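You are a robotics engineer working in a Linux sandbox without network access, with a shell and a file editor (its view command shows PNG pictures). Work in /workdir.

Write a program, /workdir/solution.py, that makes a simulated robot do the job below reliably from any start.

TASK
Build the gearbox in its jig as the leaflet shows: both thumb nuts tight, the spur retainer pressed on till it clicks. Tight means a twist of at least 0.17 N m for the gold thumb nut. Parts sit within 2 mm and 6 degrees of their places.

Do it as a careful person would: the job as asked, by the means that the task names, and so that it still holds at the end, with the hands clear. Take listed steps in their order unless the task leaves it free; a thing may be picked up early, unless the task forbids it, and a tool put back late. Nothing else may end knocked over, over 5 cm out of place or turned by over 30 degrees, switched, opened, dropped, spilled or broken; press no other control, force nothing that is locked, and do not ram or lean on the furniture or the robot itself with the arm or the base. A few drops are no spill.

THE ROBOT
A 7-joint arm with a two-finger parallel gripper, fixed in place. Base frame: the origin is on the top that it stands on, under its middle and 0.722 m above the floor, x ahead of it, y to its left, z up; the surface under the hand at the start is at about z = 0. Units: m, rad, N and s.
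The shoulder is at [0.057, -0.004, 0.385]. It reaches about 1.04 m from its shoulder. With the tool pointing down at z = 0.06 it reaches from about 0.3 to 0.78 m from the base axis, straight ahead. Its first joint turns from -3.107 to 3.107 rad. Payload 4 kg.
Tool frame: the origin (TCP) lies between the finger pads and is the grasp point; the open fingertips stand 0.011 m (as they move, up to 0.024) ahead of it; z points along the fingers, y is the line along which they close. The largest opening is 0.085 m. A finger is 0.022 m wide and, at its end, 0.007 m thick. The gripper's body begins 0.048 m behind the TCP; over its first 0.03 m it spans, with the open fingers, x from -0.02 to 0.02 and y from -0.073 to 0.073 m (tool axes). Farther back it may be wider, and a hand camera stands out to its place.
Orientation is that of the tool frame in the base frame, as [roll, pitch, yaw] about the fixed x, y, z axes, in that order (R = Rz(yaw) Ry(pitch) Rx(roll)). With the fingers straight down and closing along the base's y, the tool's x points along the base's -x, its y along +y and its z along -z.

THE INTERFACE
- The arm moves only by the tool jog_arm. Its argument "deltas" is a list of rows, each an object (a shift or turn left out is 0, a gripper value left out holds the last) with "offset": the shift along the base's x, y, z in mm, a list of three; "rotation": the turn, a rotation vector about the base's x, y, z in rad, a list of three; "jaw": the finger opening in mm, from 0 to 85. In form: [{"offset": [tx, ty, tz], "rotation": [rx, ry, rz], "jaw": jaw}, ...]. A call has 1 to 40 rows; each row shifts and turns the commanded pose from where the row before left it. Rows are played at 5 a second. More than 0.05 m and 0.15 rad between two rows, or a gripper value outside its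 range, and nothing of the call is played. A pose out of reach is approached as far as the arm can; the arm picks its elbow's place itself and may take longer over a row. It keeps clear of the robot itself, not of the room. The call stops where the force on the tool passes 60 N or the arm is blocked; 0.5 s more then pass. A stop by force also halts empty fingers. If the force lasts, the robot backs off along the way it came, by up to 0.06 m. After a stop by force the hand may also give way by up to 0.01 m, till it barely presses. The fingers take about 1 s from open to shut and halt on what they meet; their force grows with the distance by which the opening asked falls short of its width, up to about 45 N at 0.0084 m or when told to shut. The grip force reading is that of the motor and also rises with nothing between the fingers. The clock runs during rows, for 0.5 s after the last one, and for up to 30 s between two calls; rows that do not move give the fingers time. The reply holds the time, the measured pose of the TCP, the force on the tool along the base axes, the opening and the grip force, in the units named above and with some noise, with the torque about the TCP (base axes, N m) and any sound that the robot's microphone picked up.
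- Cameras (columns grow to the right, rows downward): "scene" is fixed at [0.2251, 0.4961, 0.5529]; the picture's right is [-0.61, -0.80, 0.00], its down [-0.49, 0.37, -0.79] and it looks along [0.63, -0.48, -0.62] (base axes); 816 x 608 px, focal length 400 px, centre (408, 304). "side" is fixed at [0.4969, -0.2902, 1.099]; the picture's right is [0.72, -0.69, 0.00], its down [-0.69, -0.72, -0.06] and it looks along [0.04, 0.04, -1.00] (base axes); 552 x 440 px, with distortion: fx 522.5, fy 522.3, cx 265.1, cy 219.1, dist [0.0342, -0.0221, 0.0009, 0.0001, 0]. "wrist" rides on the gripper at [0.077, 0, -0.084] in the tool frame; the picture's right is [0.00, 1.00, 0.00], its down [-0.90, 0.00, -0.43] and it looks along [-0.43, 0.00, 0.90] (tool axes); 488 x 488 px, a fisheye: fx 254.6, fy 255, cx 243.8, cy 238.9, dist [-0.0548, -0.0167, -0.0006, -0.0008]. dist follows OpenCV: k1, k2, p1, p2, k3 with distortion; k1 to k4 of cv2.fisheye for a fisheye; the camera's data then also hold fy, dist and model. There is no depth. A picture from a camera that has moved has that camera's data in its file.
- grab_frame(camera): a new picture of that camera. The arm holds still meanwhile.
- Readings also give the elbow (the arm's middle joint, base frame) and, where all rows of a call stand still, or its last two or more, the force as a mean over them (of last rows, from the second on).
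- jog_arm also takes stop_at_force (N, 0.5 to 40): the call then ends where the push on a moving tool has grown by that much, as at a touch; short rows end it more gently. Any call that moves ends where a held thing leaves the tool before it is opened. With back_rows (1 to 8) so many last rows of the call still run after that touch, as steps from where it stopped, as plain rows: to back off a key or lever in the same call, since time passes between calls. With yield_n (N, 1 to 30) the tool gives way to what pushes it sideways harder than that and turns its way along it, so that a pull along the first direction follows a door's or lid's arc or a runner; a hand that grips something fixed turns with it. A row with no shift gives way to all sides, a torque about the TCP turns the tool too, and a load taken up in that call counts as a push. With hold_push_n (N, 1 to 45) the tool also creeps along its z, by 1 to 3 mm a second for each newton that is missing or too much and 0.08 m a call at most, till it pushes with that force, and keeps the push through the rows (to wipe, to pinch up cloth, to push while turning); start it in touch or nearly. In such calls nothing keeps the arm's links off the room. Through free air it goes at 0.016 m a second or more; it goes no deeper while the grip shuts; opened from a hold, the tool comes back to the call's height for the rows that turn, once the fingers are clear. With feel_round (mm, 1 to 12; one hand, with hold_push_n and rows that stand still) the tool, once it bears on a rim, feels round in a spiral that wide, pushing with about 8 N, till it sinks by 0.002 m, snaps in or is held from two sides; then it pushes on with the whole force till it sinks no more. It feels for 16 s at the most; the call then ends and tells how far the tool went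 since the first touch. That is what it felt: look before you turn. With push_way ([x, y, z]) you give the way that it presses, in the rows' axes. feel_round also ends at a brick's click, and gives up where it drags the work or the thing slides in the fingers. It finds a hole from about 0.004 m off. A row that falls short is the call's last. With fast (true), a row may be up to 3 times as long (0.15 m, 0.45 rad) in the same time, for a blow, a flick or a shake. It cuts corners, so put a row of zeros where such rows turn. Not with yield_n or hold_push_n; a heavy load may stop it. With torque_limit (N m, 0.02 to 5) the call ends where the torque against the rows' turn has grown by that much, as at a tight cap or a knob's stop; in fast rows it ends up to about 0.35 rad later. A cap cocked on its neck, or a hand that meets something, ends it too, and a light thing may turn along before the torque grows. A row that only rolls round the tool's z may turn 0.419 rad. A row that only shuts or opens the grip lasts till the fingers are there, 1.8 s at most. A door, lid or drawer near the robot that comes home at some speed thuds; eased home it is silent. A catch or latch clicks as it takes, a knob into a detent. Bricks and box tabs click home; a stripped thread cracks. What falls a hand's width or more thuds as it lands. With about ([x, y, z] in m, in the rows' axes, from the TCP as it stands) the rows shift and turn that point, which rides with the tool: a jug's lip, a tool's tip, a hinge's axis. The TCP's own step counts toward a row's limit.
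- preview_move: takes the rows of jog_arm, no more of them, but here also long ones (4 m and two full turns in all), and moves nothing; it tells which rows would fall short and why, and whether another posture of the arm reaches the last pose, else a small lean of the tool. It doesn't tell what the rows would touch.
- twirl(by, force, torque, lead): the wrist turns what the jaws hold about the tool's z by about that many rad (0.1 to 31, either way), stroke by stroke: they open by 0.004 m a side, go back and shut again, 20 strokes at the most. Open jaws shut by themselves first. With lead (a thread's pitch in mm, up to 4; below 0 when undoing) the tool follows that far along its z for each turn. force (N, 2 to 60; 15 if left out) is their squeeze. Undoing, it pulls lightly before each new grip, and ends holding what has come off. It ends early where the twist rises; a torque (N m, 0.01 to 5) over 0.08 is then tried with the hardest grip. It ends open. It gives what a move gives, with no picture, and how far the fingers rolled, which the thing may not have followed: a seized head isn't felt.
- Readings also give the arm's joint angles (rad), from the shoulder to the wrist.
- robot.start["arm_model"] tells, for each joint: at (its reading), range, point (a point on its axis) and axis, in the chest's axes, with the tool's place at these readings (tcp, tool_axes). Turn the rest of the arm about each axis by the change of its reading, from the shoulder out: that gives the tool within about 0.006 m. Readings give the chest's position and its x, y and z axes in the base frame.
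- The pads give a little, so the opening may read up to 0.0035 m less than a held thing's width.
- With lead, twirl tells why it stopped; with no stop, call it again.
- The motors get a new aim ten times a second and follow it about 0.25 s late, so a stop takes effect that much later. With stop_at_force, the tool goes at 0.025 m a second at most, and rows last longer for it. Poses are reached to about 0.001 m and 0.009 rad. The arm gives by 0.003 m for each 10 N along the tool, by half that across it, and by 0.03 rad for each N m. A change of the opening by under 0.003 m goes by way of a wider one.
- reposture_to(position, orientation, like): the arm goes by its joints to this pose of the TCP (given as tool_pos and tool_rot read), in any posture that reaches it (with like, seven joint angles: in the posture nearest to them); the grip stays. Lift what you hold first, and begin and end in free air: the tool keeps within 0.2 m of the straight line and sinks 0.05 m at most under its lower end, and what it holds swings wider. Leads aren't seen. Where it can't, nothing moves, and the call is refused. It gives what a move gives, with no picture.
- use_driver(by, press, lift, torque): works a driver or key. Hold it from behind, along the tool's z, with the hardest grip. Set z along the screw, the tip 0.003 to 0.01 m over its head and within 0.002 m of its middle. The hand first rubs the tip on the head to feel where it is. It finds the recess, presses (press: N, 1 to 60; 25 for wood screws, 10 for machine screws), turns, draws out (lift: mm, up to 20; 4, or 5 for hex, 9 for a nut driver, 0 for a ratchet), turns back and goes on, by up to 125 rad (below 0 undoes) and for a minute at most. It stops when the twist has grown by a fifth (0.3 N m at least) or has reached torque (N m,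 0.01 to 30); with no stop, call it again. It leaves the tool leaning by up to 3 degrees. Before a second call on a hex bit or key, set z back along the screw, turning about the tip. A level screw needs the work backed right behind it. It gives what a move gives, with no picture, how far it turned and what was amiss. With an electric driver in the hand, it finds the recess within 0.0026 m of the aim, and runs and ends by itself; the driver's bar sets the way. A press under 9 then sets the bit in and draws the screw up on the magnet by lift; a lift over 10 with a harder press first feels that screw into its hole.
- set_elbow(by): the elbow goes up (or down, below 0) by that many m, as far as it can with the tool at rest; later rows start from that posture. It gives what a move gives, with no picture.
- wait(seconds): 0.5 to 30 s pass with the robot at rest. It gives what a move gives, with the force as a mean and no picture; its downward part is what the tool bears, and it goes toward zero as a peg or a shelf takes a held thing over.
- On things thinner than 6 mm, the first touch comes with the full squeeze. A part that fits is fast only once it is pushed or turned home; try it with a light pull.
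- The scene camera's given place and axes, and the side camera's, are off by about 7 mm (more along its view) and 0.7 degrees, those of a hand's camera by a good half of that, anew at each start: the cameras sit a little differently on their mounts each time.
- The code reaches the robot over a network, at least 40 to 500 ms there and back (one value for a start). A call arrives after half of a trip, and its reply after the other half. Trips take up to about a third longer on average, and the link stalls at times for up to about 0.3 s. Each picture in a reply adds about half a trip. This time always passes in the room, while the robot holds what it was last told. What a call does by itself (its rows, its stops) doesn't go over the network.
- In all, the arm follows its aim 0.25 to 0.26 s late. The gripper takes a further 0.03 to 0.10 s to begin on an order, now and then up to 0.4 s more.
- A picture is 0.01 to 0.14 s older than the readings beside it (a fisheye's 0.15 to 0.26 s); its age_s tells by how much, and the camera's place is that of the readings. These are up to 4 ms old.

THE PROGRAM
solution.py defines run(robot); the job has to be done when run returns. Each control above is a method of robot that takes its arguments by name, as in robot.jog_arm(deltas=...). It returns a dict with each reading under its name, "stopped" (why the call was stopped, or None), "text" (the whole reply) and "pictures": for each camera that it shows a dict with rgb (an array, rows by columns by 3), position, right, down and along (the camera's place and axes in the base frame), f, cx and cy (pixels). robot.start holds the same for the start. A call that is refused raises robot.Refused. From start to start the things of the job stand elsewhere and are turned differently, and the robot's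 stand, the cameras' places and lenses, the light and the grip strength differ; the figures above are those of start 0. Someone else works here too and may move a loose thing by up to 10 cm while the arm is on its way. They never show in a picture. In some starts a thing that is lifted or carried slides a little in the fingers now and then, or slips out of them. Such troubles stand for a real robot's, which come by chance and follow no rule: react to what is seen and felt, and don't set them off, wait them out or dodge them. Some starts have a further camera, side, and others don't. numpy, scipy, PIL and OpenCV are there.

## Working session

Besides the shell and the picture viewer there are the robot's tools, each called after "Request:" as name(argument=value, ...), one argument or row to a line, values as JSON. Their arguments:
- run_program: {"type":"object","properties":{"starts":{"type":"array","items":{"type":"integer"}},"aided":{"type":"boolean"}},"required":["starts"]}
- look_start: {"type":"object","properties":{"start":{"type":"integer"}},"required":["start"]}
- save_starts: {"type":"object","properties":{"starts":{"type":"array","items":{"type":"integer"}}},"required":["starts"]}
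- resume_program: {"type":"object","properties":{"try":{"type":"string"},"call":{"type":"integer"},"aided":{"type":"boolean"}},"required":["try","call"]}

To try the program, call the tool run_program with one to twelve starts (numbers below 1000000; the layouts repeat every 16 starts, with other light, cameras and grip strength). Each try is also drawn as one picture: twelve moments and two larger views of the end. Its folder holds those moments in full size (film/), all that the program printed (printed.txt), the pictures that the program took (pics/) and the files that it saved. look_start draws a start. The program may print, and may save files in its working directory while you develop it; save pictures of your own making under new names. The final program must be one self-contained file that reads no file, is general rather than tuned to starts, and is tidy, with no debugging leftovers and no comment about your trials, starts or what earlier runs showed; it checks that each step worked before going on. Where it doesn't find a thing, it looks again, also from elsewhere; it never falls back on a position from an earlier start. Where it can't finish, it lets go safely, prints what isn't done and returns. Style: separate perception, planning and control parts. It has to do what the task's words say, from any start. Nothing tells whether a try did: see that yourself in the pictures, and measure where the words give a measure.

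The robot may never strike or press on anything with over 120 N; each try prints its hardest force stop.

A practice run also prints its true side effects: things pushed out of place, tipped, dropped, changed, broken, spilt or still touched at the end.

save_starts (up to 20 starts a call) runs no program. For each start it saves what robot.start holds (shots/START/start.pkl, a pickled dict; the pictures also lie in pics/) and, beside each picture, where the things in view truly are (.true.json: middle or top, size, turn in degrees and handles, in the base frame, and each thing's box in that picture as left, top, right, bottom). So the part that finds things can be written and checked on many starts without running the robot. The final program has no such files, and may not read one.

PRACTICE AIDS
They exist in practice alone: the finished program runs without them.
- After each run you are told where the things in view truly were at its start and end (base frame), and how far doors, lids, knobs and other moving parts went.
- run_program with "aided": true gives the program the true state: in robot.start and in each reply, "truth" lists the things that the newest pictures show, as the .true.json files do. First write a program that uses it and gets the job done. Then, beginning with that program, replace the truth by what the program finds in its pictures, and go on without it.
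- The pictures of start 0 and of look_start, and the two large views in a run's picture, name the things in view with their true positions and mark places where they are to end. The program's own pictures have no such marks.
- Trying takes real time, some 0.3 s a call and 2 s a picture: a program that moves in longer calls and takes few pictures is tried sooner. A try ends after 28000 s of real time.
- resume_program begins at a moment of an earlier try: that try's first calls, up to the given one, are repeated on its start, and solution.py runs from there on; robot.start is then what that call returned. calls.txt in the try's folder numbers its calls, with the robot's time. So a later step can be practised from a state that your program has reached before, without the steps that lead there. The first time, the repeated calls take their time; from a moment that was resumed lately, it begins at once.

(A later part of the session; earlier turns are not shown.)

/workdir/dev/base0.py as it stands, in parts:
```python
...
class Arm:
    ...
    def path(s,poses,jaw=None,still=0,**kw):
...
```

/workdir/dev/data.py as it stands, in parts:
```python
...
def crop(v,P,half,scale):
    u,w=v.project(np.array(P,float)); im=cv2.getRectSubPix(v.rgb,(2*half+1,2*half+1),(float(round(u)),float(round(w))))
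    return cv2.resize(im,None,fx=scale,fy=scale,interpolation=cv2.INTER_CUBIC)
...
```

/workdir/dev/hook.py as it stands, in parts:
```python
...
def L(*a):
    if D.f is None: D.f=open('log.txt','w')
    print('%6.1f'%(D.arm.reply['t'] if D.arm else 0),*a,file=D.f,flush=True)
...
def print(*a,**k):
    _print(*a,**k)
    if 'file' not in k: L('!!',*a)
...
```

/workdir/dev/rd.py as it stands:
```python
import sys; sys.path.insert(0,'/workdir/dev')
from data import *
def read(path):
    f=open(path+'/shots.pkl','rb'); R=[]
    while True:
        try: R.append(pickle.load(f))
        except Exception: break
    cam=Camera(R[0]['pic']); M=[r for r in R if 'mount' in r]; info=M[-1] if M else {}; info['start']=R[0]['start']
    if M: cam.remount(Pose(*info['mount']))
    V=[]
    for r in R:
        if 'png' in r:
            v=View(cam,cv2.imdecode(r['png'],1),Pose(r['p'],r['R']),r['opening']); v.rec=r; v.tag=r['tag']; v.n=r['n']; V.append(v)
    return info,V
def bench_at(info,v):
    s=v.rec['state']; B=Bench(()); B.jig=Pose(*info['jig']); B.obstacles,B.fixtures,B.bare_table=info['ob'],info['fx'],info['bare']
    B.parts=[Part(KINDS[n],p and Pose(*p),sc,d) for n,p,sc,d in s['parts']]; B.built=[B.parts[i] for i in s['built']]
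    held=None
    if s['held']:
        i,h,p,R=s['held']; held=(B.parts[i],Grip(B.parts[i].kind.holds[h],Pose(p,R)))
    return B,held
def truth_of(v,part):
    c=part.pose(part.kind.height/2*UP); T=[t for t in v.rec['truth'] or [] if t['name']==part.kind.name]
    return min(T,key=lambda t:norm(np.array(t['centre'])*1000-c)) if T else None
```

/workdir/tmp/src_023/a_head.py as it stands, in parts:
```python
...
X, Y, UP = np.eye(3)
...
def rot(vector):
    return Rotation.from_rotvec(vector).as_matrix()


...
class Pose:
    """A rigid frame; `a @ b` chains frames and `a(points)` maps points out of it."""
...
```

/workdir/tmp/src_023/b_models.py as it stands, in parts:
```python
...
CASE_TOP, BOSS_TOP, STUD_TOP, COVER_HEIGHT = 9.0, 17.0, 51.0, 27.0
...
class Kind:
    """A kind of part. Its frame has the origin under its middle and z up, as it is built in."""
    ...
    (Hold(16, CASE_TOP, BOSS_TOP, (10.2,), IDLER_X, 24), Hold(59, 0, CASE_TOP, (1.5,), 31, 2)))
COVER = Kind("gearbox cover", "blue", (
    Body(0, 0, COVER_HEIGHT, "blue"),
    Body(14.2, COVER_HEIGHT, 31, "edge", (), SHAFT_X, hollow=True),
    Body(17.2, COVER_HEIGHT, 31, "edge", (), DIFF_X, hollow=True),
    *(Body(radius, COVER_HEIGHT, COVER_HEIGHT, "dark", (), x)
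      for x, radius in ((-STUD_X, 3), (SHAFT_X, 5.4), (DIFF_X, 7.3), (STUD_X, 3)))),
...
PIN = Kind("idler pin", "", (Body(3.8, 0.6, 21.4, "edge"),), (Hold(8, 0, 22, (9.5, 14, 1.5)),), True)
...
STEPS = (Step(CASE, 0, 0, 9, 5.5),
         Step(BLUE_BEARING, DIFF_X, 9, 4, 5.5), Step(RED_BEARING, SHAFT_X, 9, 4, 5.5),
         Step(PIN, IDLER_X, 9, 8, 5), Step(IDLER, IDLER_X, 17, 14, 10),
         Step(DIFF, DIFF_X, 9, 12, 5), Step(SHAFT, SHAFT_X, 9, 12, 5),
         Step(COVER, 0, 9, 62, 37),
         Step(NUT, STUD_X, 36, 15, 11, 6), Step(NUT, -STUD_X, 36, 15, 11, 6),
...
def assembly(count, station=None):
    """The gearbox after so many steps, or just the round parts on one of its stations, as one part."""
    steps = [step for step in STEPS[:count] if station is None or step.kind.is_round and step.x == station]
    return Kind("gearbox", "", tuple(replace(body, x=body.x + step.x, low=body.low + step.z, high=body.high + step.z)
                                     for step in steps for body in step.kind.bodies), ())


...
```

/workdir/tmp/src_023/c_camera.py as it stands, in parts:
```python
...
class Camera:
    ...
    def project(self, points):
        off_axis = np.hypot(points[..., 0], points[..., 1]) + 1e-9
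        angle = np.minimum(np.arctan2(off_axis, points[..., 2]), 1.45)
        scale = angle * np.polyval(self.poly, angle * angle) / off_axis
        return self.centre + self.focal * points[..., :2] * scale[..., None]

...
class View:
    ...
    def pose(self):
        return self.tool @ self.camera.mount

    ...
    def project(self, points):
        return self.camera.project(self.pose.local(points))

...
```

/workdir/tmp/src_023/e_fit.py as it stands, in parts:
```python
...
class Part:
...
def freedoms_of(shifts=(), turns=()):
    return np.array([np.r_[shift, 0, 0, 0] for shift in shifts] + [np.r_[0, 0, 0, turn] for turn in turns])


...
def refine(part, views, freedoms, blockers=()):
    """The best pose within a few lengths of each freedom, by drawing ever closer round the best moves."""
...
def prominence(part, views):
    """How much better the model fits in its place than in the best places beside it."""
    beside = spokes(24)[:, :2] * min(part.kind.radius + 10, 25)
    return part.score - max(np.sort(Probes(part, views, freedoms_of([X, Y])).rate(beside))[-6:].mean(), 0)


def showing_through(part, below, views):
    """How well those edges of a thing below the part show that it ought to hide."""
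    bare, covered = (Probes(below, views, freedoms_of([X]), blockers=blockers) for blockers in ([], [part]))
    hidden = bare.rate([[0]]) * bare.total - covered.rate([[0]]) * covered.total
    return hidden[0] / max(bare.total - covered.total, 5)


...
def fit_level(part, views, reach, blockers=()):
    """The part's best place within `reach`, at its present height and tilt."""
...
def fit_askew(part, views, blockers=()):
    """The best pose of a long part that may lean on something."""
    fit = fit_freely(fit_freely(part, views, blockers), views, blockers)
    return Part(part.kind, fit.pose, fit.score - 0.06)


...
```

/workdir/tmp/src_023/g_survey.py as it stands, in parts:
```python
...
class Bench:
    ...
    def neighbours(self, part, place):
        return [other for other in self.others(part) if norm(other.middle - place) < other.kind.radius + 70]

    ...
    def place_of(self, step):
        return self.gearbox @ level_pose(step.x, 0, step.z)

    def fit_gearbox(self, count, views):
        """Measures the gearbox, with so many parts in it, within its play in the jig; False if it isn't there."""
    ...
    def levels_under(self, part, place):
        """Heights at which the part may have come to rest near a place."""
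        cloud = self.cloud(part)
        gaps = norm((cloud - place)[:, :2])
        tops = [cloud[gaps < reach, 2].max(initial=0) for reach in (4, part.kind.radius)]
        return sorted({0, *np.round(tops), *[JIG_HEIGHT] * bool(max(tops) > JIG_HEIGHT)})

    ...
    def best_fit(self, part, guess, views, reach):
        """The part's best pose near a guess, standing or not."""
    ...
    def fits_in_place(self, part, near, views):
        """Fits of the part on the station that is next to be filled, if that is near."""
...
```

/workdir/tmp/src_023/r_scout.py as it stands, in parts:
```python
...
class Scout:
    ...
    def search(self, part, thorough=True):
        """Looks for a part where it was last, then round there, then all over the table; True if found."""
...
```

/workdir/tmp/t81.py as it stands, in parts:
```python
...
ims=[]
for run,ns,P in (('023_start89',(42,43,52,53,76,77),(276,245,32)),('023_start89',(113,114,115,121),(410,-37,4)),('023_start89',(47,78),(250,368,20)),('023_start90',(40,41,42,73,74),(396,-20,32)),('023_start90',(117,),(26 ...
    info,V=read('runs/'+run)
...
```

View /workdir/tmp/a.png

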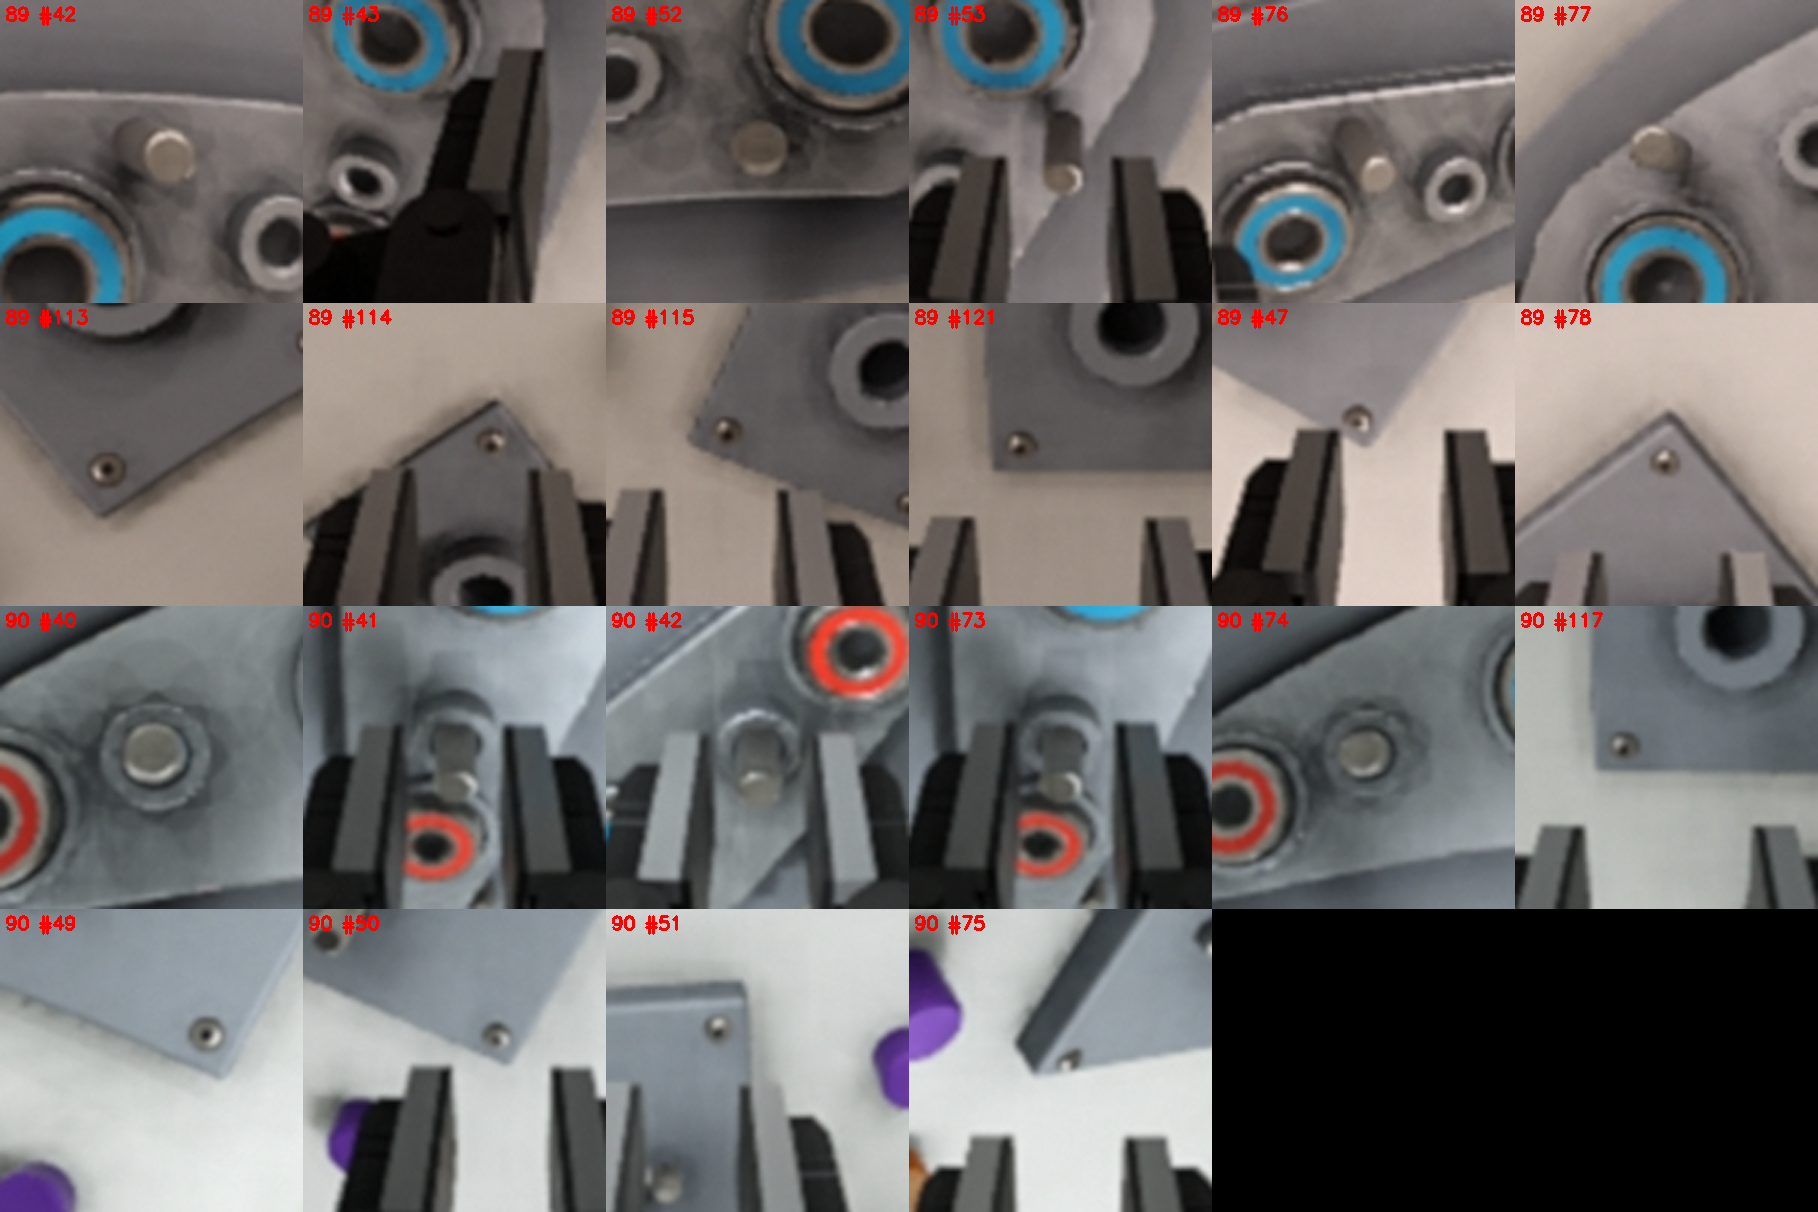

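```bash
cd /workdir; cat > tmp/t82.py <<'E'
import sys; sys.path.insert(0,'/workdir/dev')
from rd import *
for run,sets in (('023_start90',((40,41),(40,41,42),(73,74))),('023_start89',((42,43),(52,53),(76,77)))):
    info,V=read('runs/'+run); W={v.n:v for v in V}
    for ns in sets:
        views=[W[n] for n in ns]; B,_=bench_at(info,views[0]); B.gearbox=B.jig; B.fit_gearbox(3,views)
        pin=[p for p in B.parts if p.kind is PIN][0]; pin.disturbed=True
        F=B.fits_in_place(pin,B.place_of(STEPS[3]).p,views)
        print(run,ns,[(round(f.score,2),round(prominence(f,views),2),round(showing_through(f,Part(assembly(3),B.gearbox),views),2)) for f in F])
        if '89' in run:
            f=fit_level(Part(PIN,Pose((276,245,21))),views,10,B.neighbours(pin,np.array((276,245,21.)))); print('   on case',f.middle,f.score,prominence(f,views),B.levels_under(pin,f.middle))
ims=[]
for run,ns in (('023_start93',range(93,101)),('023_start94',range(86,94))):
    info,V=read('runs/'+run); W={v.n:v for v in V}
    for n in ns:
        v=W[n]; T=[t for t in v.rec['truth'] or [] if t['name']=='gearbox cover']
        if not T: continue
        t=T[0]; im=crop(v,np.array(t['centre'])*1000,150,1); cv2.putText(im,run[-2:]+' #%d %s'%(n,t['tilt']),(5,20),0,.6,(255,0,0),2); ims.append(im); print(run,n,v.tag,t['centre'],t['tilt'],t['yaw'])
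rows=[np.hstack((ims[i:i+6]+[0*ims[0]]*6)[:6]) for i in range(0,len(ims),6)]
cv2.imwrite('tmp/a.png',np.vstack(rows)[...,::-1])
E
python3 tmp/t82.py; grep -h "cover" runs/01[5-8]_start*/log.txt runs/023_start*/log.txt | grep "inspect\|DROP\|slipped" | cut -c1-200 | head -70
```

```text
023_start90 (40, 41) [(np.float64(0.63), np.float64(0.25), np.float64(-0.0)), (np.float64(0.58), np.float64(0.18), np.float64(0.01)), (np.float64(0.56), np.float64(0.17), np.float64(0.0))]
023_start90 (40, 41, 42) [(np.float64(0.52), np.float64(0.16), np.float64(0.02)), (np.float64(0.46), np.float64(0.09), np.float64(0.02)), (np.float64(0.44), np.float64(0.07), np.float64(0.04))]
023_start90 (73, 74) [(np.float64(0.62), np.float64(0.23), np.float64(-0.08)), (np.float64(0.58), np.float64(0.18), np.float64(-0.08)), (np.float64(0.57), np.float64(0.18), np.float64(-0.14))]
023_start89 (42, 43) [(0.0, np.float64(-0.41), np.float64(0.75)), (0.0, np.float64(-0.42), np.float64(0.76)), (0.0, np.float64(-0.45), np.float64(0.72))]
   on case [275.5  245.01  32.  ] 0.530637517964748 0.198617107166417 [0, 12.0, np.float64(21.0)]
023_start89 (52, 53) [(0.0, np.float64(-0.43), np.float64(0.72)), (0.0, np.float64(-0.43), np.float64(0.74)), (0.0, np.float64(-0.44), np.float64(0.74))]
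   on case [275.82 244.56  32.  ] 0.6329109309632406 0.279456084872173 [0, 12.0, np.float64(21.0)]
023_start89 (76, 77) [(0.0, np.float64(-0.35), np.float64(0.73)), (0.0, np.float64(-0.34), np.float64(0.71)), (0.0, np.float64(-0.33), np.float64(0.71))]
   on case [275.85 244.64  32.  ] 0.5307890018574724 0.17451948963025127 [0, 12.0, np.float64(21.0)]
023_start93 93 sweeps<search<attempt<build<run<run<<mod [0.415, 0.298, 0.016] 180 58.0
023_start93 94 inspect<search<attempt<build<run<run<<mo [0.415, 0.298, 0.016] 180 58.0
023_start93 95 inspect<search<attempt<build<run<run<<mo [0.415, 0.298, 0.016] 180 58.0
023_start93 96 inspect<search<attempt<build<run<run<<mo [0.415, 0.298, 0.016] 180 58.0
023_start93 97 view_gearbox<measure_place<advance<attem [0.415, 0.298, 0.016] 180 58.0
023_start93 98 view_gearbox<measure_place<advance<attem [0.415, 0.298, 0.016] 180 58.0
023_start93 99 confirm<fetch<advance<attempt<build<run< [0.415, 0.298, 0.016] 180 58.0
023_start93 100 carry<carry<seat<advance<attempt<build<r [0.294, 0.258, 0.115] 180 -91.0
023_start94 86 confirm<fetch<advance<attempt<build<run< [0.51, 0.078, 0.016] 0 -178.0
023_start94 87 carry<carry<seat<advance<attempt<build<r [0.591, -0.173, 0.119] 0 -45.0
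023_start94 88 inspect<search<attempt<build<run<run<<mo [0.651, -0.088, 0.016] 180 -23.0
023_start94 89 inspect<search<attempt<build<run<run<<mo [0.651, -0.088, 0.016] 180 -23.0
023_start94 90 sweeps<search<attempt<build<run<run<<mod [0.651, -0.088, 0.016] 180 -23.0
023_start94 91 sweeps<search<attempt<build<run<run<<mod [0.651, -0.088, 0.016] 180 -23.0
023_start94 92 inspect<search<attempt<build<run<run<<mo [0.651, -0.088, 0.016] 180 -23.0
023_start94 93 inspect<search<attempt<build<run<run<<mo [0.651, -0.088, 0.016] 180 -23.0
 486.5  inspect #56 gearbox cover False guess [447.   82.   13.5] 0.00 | gearbox cover s0.01 at [437.5  92.   15.5] tilt 0 ERR [58.5 42.  -0.5] ttilt 0 dyaw 8.6
 499.9  inspect #60 gearbox cover True guess [379.1  49.1  13.5] 0.41 | gearbox cover s0.58 at [378.7  49.5  15.5] tilt 0 ERR [-0.3 -0.5 -0.5] ttilt 0 dyaw 0.1
 671.5 !! gearbox cover: it slipped out of the fingers
 689.4  inspect #62 gearbox cover False guess [380.6 496.9  13.5] 0.00 | gearbox cover s0.16 at [383.1 507.7  15.5] tilt 0 ERR [-8.9 -7.3 -0.5] ttilt 0 dyaw -19.3
 710.5  inspect #66 gearbox cover True guess [391.6 515.   13.5] 0.39 | gearbox cover s0.56 at [391.7 514.9  15.5] tilt 0 ERR [-0.3 -0.1 -0.5] ttilt 0 dyaw 0.2
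 612.0  inspect #62 gearbox cover True guess [ 259.9 -262.5   13.5] 0.00 | gearbox cover s0.58 at [ 265.2 -258.4   13.9] tilt 2 ERR [ 1.2 -0.4 -2.1] ttilt 0 dyaw -0.3
 558.7 !! gearbox cover: it slipped out of the fingers
 578.3  inspect #63 gearbox cover True guess [454.2 -10.3  13.5] 0.00 | gearbox cover s0.58 at [453.4  -9.9  15.5] tilt 0 ERR [ 0.4  0.1 -0.5] ttilt 0 dyaw -0.3
 996.6 !! FORCED DROP gearbox cover at [-26.5   2.6  91.1]
1011.2  inspect #95 gearbox cover False guess [ 190.5 -363.8   13.5] 0.00 | gearbox cover s0.07 at [ 189.1 -355.    27.5] tilt 0 ERR [-140.9  119.    11.5] ttilt 180 dyaw 31.1
1031.6  inspect #99 gearbox cover True guess [ 333.6 -476.3   13.5] 0.30 | gearbox cover s0.41 at [ 331.1 -474.6   17.7] tilt 3 ERR [ 1.1 -0.6  1.7] ttilt 180 dyaw 0.6
1073.4  inspect #103 gearbox cover True guess [ 275.6 -274.5   13.5] 0.00 | gearbox cover s0.41 at [ 275.2 -274.3   18.1] tilt 3 ERR [ 0.2 -0.3  2.1] ttilt 180 dyaw -0.0
1108.4  inspect #107 gearbox cover True guess [ 274.8 -274.4   13.5] 0.00 | gearbox cover s0.41 at [ 275.6 -274.6   17.9] tilt 3 ERR [ 0.6 -0.6  1.9] ttilt 180 dyaw -0.3
1145.0  inspect #111 gearbox cover True guess [ 274.1 -275.    13.5] 0.00 | gearbox cover s0.41 at [ 274.5 -275.6   18. ] tilt 4 ERR [ 0.5 -0.6  2. ] ttilt 180 dyaw -0.0
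1186.8  inspect #115 gearbox cover True guess [ 274.5 -274.7   13.5] 0.00 | gearbox cover s0.41 at [ 274.7 -275.3   18. ] tilt 4 ERR [ 0.7 -0.3  2. ] ttilt 180 dyaw -0.3
1229.7  inspect #119 gearbox cover True guess [ 275.6 -274.3   13.5] 0.00 | gearbox cover s0.41 at [ 275.6 -275.    17.9] tilt 4 ERR [ 0.6 -1.   1.9] ttilt 180 dyaw 0.5
1268.9  inspect #123 gearbox cover True guess [ 275.2 -274.1   13.5] 0.00 | gearbox cover s0.42 at [ 275.5 -274.7   18.2] tilt 3 ERR [ 0.5 -0.7  2.2] ttilt 180 dyaw 0.3
1306.4  inspect #127 gearbox cover True guess [ 274.7 -274.9   13.5] 0.00 | gearbox cover s0.41 at [ 275.2 -275.7   17.5] tilt 4 ERR [ 0.2 -0.7  1.5] ttilt 180 dyaw -0.3
1344.2  inspect #131 gearbox cover True guess [ 275.7 -273.7   13.5] 0.00 | gearbox cover s0.41 at [ 275.2 -274.4   18.1] tilt 3 ERR [ 0.2 -0.4  2.1] ttilt 180 dyaw 0.0
1386.4  inspect #135 gearbox cover True guess [ 275.6 -274.9   13.5] 0.00 | gearbox cover s0.41 at [ 275.7 -274.9   18. ] tilt 3 ERR [0.7 0.1 2. ] ttilt 180 dyaw -0.3
1425.6  inspect #139 gearbox cover True guess [ 275.9 -273.9   13.5] 0.00 | gearbox cover s0.41 at [ 275.7 -274.1   18.1] tilt 4 ERR [-0.3 -0.1  2.1] ttilt 180 dyaw 0.4
1465.7  inspect #143 gearbox cover True guess [ 274.7 -275.1   13.5] 0.00 | gearbox cover s0.41 at [ 274.9 -275.4   18. ] tilt 3 ERR [-0.1 -0.4  2. ] ttilt 180 dyaw 0.4
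1546.9  inspect #149 gearbox cover True guess [ 194.4 -491.8   34.5] 0.00 | gearbox cover s0.44 at [ 194.7 -491.4   60.5] tilt 0 ERR [-0.3  0.6  4.5] ttilt 180 dyaw 0.4
 613.0 !! FORCED DROP gearbox cover at [-49.   59.2  92.7]
 624.7  inspect #54 gearbox cover False guess [399.8 398.3  13.5] 0.00 | gearbox cover s0.06 at [409.  388.1  15.5] tilt 0 ERR [-34.   11.1  -0.5] ttilt 0 dyaw -23.4
 655.0  inspect #58 gearbox cover True guess [442.8 377.5  13.5] 0.46 | gearbox cover s0.62 at [443.3 377.4  15.5] tilt 0 ERR [ 0.3  0.4 -0.5] ttilt 0 dyaw -0.1
 782.3 !! FORCED DROP gearbox cover hover [-0.6 -1.1  0. ]
 792.8  inspect #83 gearbox cover True guess [ 590.8 -174.9   13.5] 0.00 | gearbox cover s0.40 at [ 591.4 -173.8   36.5] tilt 0 ERR [-0.6  0.2 -0.5] ttilt 0 dyaw 0.3
 670.4 !! FORCED DROP gearbox cover at [-156.5   21.7   91.6]
 678.9  inspect #66 gearbox cover False guess [ 262.5 -323.4   13.5] 0.00 | gearbox cover s0.03 at [ 273.4 -333.8   23.5] tilt 0 ERR [ 6.4 35.2  3.5] ttilt 3 dyaw 1.1
 696.4  inspect #70 gearbox cover True guess [ 267.6 -369.5   13.5] 0.36 | gearbox cover s0.54 at [ 267.2 -368.8   18.9] tilt 6 ERR [ 0.2  0.2 -1.1] ttilt 3 dyaw -0.3
 748.7  inspect #76 gearbox cover True guess [ 258.4 -263.4   13.5] 0.00 | gearbox cover s0.60 at [ 258.  -263.3   15.5] tilt 0 ERR [ 0.   0.7 -0.5] ttilt 0 dyaw 0.8
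 826.6 !! FORCED DROP gearbox cover at [-83.8  75.9  90.1]
 836.8  inspect #97 gearbox cover False guess [302.9 417.5  13.5] 0.00 | gearbox cover s0.07 at [307.7 410.5  15.5] tilt 0 ERR [-41.3  25.5  -0.5] ttilt 0 dyaw -7.7
 858.4  inspect #101 gearbox cover True guess [349.6 384.3  13.5] 0.43 | gearbox cover s0.61 at [349.2 384.8  15.5] tilt 0 ERR [ 0.2 -0.2 -0.5] ttilt 0 dyaw 0.5
1141.5 !! FORCED DROP gearbox cover at [-19.   40.9  91.5]
1154.9  inspect #91 gearbox cover False guess [390.9 383.6  13.5] 0.00 | gearbox cover s0.05 at [394.8 375.4  27.5] tilt 0 ERR [-20.2  77.4  11.5] ttilt 180 dyaw 33.7
1198.1  inspect #96 gearbox cover True guess [414.3 298.5  16.1] 0.25 | gearbox cover s0.37 at [415.3 298.3  18.9] tilt 0 ERR [0.3 0.3 2.9] ttilt 180 dyaw -0.1
1311.1  inspect #104 gearbox cover True guess [294.8 260.9  34.5] 0.00 | gearbox cover s0.41 at [295.1 259.7  60.5] tilt 0 ERR [ 0.1 -0.3  4.5] ttilt 179 dyaw -0.4
1400.2  inspect #110 gearbox cover True guess [294.3 259.1  34.5] 0.00 | gearbox cover s0.42 at [294.6 258.8  60.5] tilt 0 ERR [ 0.6 -0.2  4.5] ttilt 179 dyaw 0.2
1498.2  inspect #116 gearbox cover True guess [295.9 260.1  34.5] 0.00 | gearbox cover s0.44 at [296.6 259.4  60.5] tilt 0 ERR [0.6 0.4 4.5] ttilt 179 dyaw -0.4
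1608.8  inspect #122 gearbox cover True guess [295.6 259.3  34.5] 0.00 | gearbox cover s0.45 at [295.6 259.3  60.5] tilt 0 ERR [0.6 0.3 4.5] ttilt 180 dyaw -0.2
1718.6  inspect #128 gearbox cover True guess [288.2 260.2  34.5] 0.00 | gearbox cover s0.46 at [287.8 259.7  62.8] tilt 4 ERR [-0.2  0.7  2.8] ttilt 176 dyaw 0.2
1797.7  inspect #133 gearbox cover False guess [422.3 292.6  13.5] 0.00 | gearbox cover s0.15 at [426.6 300.4  15.5] tilt 0 ERR [  4.6   7.4 -32.5] ttilt 176 dyaw 0.5
1821.5  inspect #137 gearbox cover False guess [353.6 504.7  13.5] 0.09 | gearbox cover s0.06 at [353.6 510.1  15.5] tilt 0 ERR [-68.4 217.1 -32.5] ttilt 176 dyaw 40.5
1858.2  inspect #140 gearbox cover False guess [424.8 305.3  13.5] 0.09 | gearbox cover s0.14 at [426.8 295.3  15.5] tilt 0 ERR [  4.8   2.3 -32.5] ttilt 176 dyaw -1.0
1887.9  inspect #142 gearbox cover False guess [446.5 489.4  13.5] 0.49 | gearbox cover s0.01 at [442.2 480.1  15.5] tilt 0 ERR [ 20.2 187.1 -32.5] ttilt 176 dyaw 178.7
1922.6  inspect #148 gearbox cover False guess [-177.2  552.6   13.5] 0.09 | gearbox cover s0.02 at [-173.9  555.2   15.5] tilt 0 ERR [-595.9  262.2  -32.5] ttilt 176 dyaw 87.7
2210.1  inspect #185 gearbox cover False guess [-457.9  905.2   13.5] 0.12 | gearbox cover s0.15 at [-459.4  897.6   15.5] tilt 0 ERR [-881.4  604.6  -32.5] ttilt 176 dyaw 90.6
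2240.8  inspect #188 gearbox cover False guess [446.9 297.2  25.5] 0.08 | gearbox cover s0.16 at [438.9 305.4  27.5] tilt 0 ERR [ 16.9  12.4 -20.5] ttilt 176 dyaw -165.9
2351.7  inspect #203 gearbox cover False guess [418.5 293.5  29.5] 0.12 | gearbox cover s0.16 at [424.5 303.2  27.5] tilt 0 ERR [  2.5  10.2 -20.5] ttilt 176 dyaw 1.0
2481.8  inspect #218 gearbox cover False guess [422.9 294.1  45.5] 0.22 | gearbox cover s0.23 at [421.5 302.5  39.5] tilt 0 ERR [-0.5  9.5 -8.5] ttilt 176 dyaw 0.7
 868.6 !! FORCED DROP gearbox cover hover [ 0.4  1.5 -0. ]
 878.5  inspect #89 gearbox cover False guess [ 592.2 -172.    13.5] 0.00 | gearbox cover s0.12 at [ 596.1 -172.8   57.5] tilt 0 ERR [-54.9 -84.8  41.5] ttilt 180 dyaw -18.4
 901.0  inspect #93 gearbox cover True guess [652.3 -86.5  13.5] 0.27 | gearbox cover s0.42 at [651.3 -87.4  18.2] tilt 4 ERR [0.3 0.6 2.2] ttilt 180 dyaw -0.6
 958.2  inspect #99 gearbox cover True guess [ 436.3 -366.1   13.5] 0.00 | gearbox cover s0.41 at [ 436.2 -366.    17.4] tilt 1 ERR [0.2 1.  1.4] ttilt 180 dyaw 0.1
1046.7  inspect #105 gearbox cover True guess [ 591.3 -175.    34.5] 0.00 | gearbox cover s0.44 at [ 590.4 -174.8   60.5] tilt 0 ERR [0.4 0.2 4.5] ttilt 179 dyaw -0.5
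1138.2  inspect #112 gearbox cover False guess [ 590.1 -175.5   34.5] 0.00 | gearbox cover s0.25 at [ 590.  -174.4   66.5] tilt 0 ERR [ 1.   3.6 -0.5] ttilt 174 dyaw -3.2
1171.8  inspect #117 gearbox cover True guess [ 592.9 -176.9   59.3] 0.17 | gearbox cover s0.28 at [ 589.8 -175.2   66.5] tilt 0 ERR [ 0.8  2.8 -0.5] ttilt 174 dyaw -3.0
1268.7  inspect #123 gearbox cover True guess [ 591.3 -176.1   34.5] 0.00 | gearbox cover s0.43 at [ 591.5 -173.9   57.5] tilt 0 ERR [0.5 0.1 1.5] ttilt 179 dyaw -0.1
1360.2  inspect #129 gearbox cover True guess [ 590.6 -174.    34.5] 0.00 | gearbox cover s0.45 at [ 591.1 -174.9   60.5] tilt 0 ERR [0.1 0.1 4.5] ttilt 179 dyaw 0.2
1429.3  inspect #135 gearbox cover True guess [ 591.6 -173.    34.5] 0.00 | gearbox cover s0.46 at [ 591.3 -173.1   60.5] tilt 0 ERR [ 0.3 -0.1  4.5] ttilt 179 dyaw -0.4
1516.7  inspect #141 gearbox cover True guess [ 589.9 -173.8   34.5] 0.00 | gearbox cover s0.46 at [ 590.2 -174.1   60.5] tilt 0 ERR [ 0.2 -0.1  4.5] ttilt 179 dyaw 0.3
1595.2  inspect #147 gearbox cover True guess [ 589.9 -173.2   34.5] 0.00 | gearbox cover s0.46 at [ 589.9 -174.    60.5] tilt 0 ERR [-0.1 -0.   4.5] ttilt 179 dyaw 0.2
1688.1  inspect #153 gearbox cover True guess [ 590.9 -174.4   34.5] 0.00 | gearbox cover s0.48 at [ 591.2 -174.9   60.5] tilt 0 ERR [0.2 0.1 4.5] ttilt 180 dyaw 0.1
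1772.4  inspect #159 gearbox cover True guess [ 590.4 -172.4   34.5] 0.00 | gearbox cover s0.44 at [ 590.8 -172.3   58.7] tilt 2 ERR [-0.2  0.7  2.7] ttilt 179 dyaw -0.4
1854.1  inspect #165 gearbox cover True guess [ 591.7 -173.1   34.5] 0.00 | gearbox cover s0.44 at [ 591.1 -173.    60.5] tilt 0 ERR [0.1 0.  4.5] ttilt 179 dyaw -0.3
```

View /workdir/tmp/a.png

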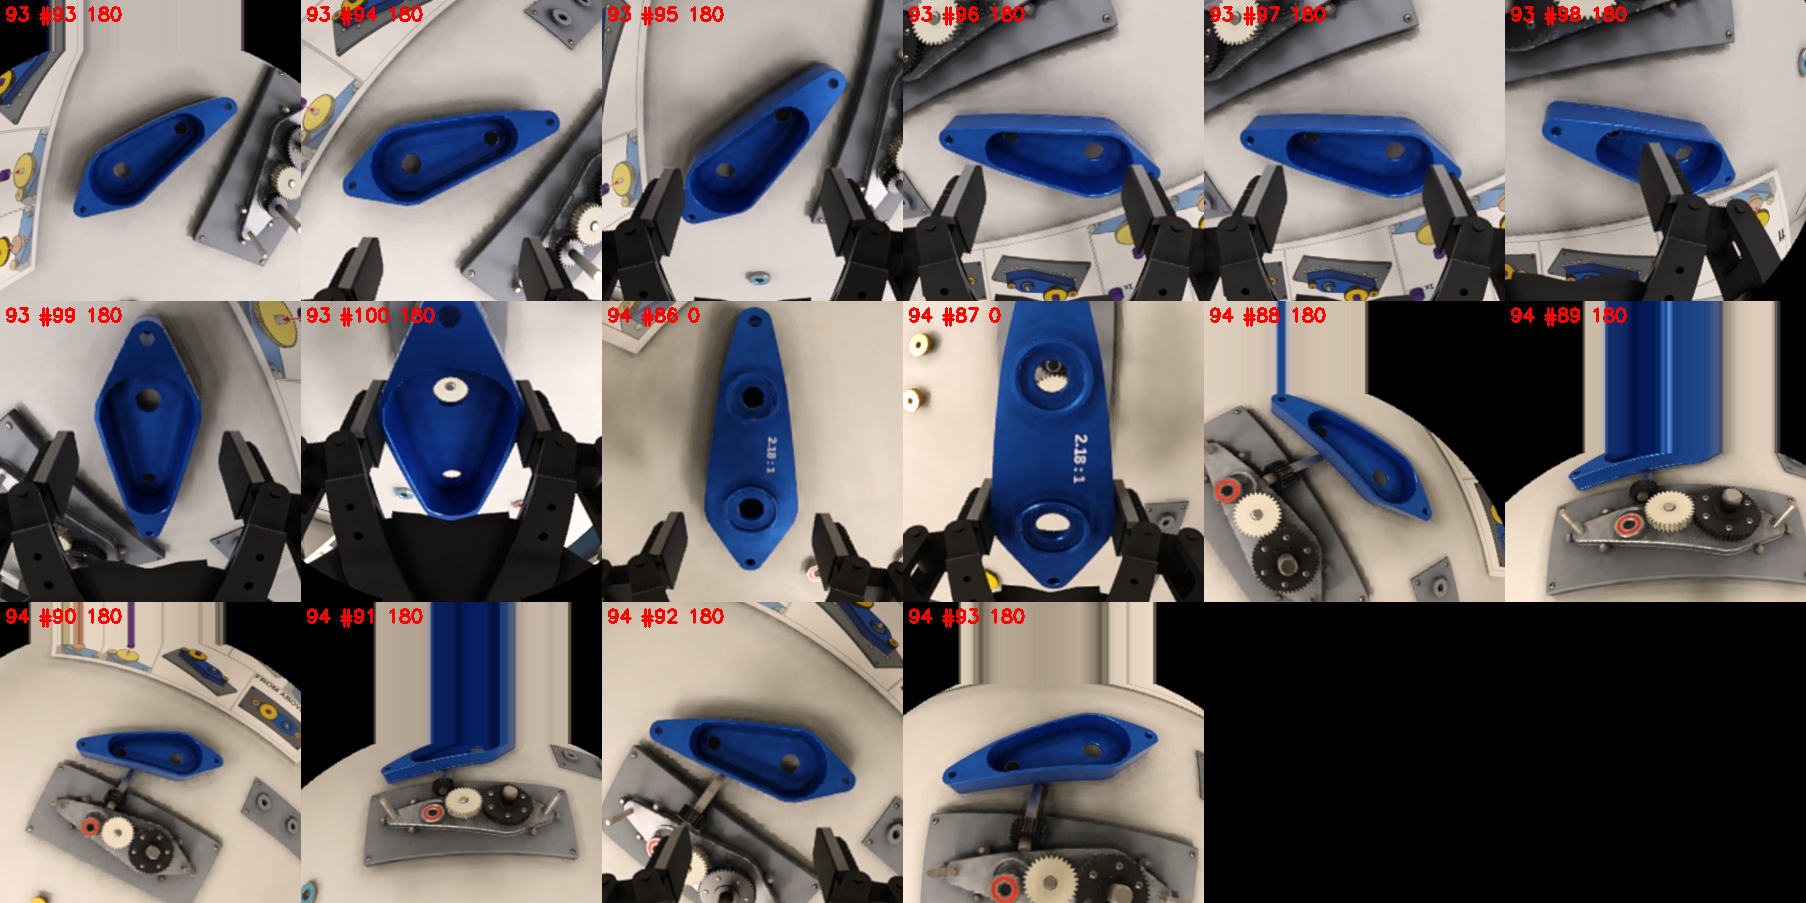

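```bash
cd /workdir; cat > tmp/t83.py <<'E'
import sys,re; sys.path.insert(0,'/workdir/dev')
from rd import *
TOP=Kind('top','',COVER.bodies[1:],())
for run in sorted(glob.glob('runs/01[5-8]_start*')+glob.glob('runs/023_start*')):
    try: L=[l for l in open(run+'/log.txt') if 'inspect' in l and 'cover True' in l]
    except Exception: continue
    if not L: continue
    info,V=read(run); W={v.n:v for v in V}
    for l in L[:4]:
        n=int(re.search(r'#(\d+)',l)[1]); views=[W[k] for k in (n-1,n)]
        B,_=bench_at(info,views[0]); B.gearbox=B.jig; c=[p for p in B.parts if p.kind is COVER][0]
        t=truth_of(views[1],c)
        f=B.best_fit(c,Part(COVER,c.pose),views,10)
        top=refine(Part(TOP,f.pose),views,0.5*freedoms_of([X,Y]))
        o=fit_askew(Part(COVER,f.pose@Pose(COVER_HEIGHT*UP,rot(np.pi*X))),views)
        print(run[5:],n,'ttilt',t['tilt'],'s %.2f top %.2f over %.2f'%(f.score,top.score,o.score+.06),f.middle,o.middle,round(np.degrees(o.pose.tilt)))
ims=[]
for run,ns,P in (('023_start89',(113,114,115,121),(410,-37,4)),('023_start90',(114,115,116,117),(264,-317,4))):
    info,V=read('runs/'+run); W={v.n:v for v in V}
    for n in ns:
        v=W[n]; im=v.rgb.copy(); fx=info['fx']; fx=fx[(abs(fx[:,2]-5)<.01)]
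        for q in v.project(fx): cv2.circle(im,tuple(int(a) for a in q.round()),0,(0,255,0),-1)
        v.rgb=im; ims.append(crop(v,P,75,3))
cv2.imwrite('tmp/a.png',np.vstack([np.hstack(ims[:4]),np.hstack(ims[4:])])[...,::-1])
E
python3 tmp/t83.py
```

```text
017_start48 60 ttilt 0 s 0.58 top 0.58 over 0.68 [378.71  49.49  13.5 ] [379.29  50.28  11.53] 176
017_start57 66 ttilt 0 s 0.56 top 0.57 over 0.67 [391.75 514.92  13.5 ] [392.12 515.15  10.89] 179
018_start67 62 ttilt 0 s 0.58 top 0.60 over 0.71 [ 265.26 -258.45   11.86] [ 265.49 -258.5    11.27] 177
018_start69 63 ttilt 0 s 0.58 top 0.59 over 0.68 [453.37  -9.85  13.5 ] [454.11  -9.42  11.33] 176
018_start70 99 ttilt 180 s 0.41 top 0.30 over 0.68 [ 331.2  -474.6    15.66] [ 331.21 -474.2    15.86] 178
018_start70 103 ttilt 180 s 0.41 top 0.30 over 0.71 [ 275.33 -274.38   16.15] [ 275.56 -274.09   15.95] 177
018_start70 107 ttilt 180 s 0.41 top 0.29 over 0.71 [ 275.73 -274.66   15.88] [ 275.84 -274.54   15.62] 177
018_start70 111 ttilt 180 s 0.41 top 0.29 over 0.71 [ 274.65 -275.61   16.02] [ 274.78 -275.36   15.92] 176
018_start77 58 ttilt 0 s 0.62 top 0.59 over 0.75 [443.25 377.4   13.5 ] [443.32 377.61  11.9 ] 180
023_start80 83 ttilt 0 s 0.45 top 0.17 over 0.63 [ 591.39 -173.8    34.5 ] [ 591.93 -173.55   33.24] 178
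023_start83 70 ttilt 3 s 0.54 top 0.52 over 0.71 [ 267.35 -368.95   16.95] [ 267.35 -368.9    16.08] 174
023_start83 76 ttilt 0 s 0.60 top 0.58 over 0.70 [ 258.05 -263.28   13.5 ] [ 259.   -262.38   11.65] 175
023_start87 101 ttilt 0 s 0.61 top 0.60 over 0.70 [349.2  384.75  13.5 ] [349.1  385.51  11.76] 177
023_start93 96 ttilt 180 s 0.34 top 0.28 over 0.58 [415.21 298.38  16.89] [415.51 298.84  16.73] 179
023_start93 104 ttilt 179 s 0.42 top 0.27 over 0.66 [295.08 259.59  58.5 ] [295.03 260.39  57.39] 178
023_start93 110 ttilt 179 s 0.42 top 0.29 over 0.66 [294.61 258.77  58.5 ] [294.62 258.94  57.46] 179
023_start93 116 ttilt 179 s 0.44 top 0.30 over 0.67 [296.58 259.4   58.5 ] [296.49 259.73  57.45] 179
023_start94 93 ttilt 180 s 0.42 top 0.35 over 0.66 [651.35 -87.3   16.17] [651.48 -87.23  15.82] 176
023_start94 99 ttilt 180 s 0.41 top 0.30 over 0.69 [ 436.28 -366.02   15.37] [ 436.54 -365.98   14.79] 178
023_start94 105 ttilt 179 s 0.44 top 0.36 over 0.62 [ 590.36 -174.83   58.5 ] [ 590.43 -174.23   56.67] 178
023_start94 117 ttilt 174 s 0.40 top 0.39 over 0.57 [ 589.23 -178.04   67.31] [ 589.77 -178.7    67.22] 172
```

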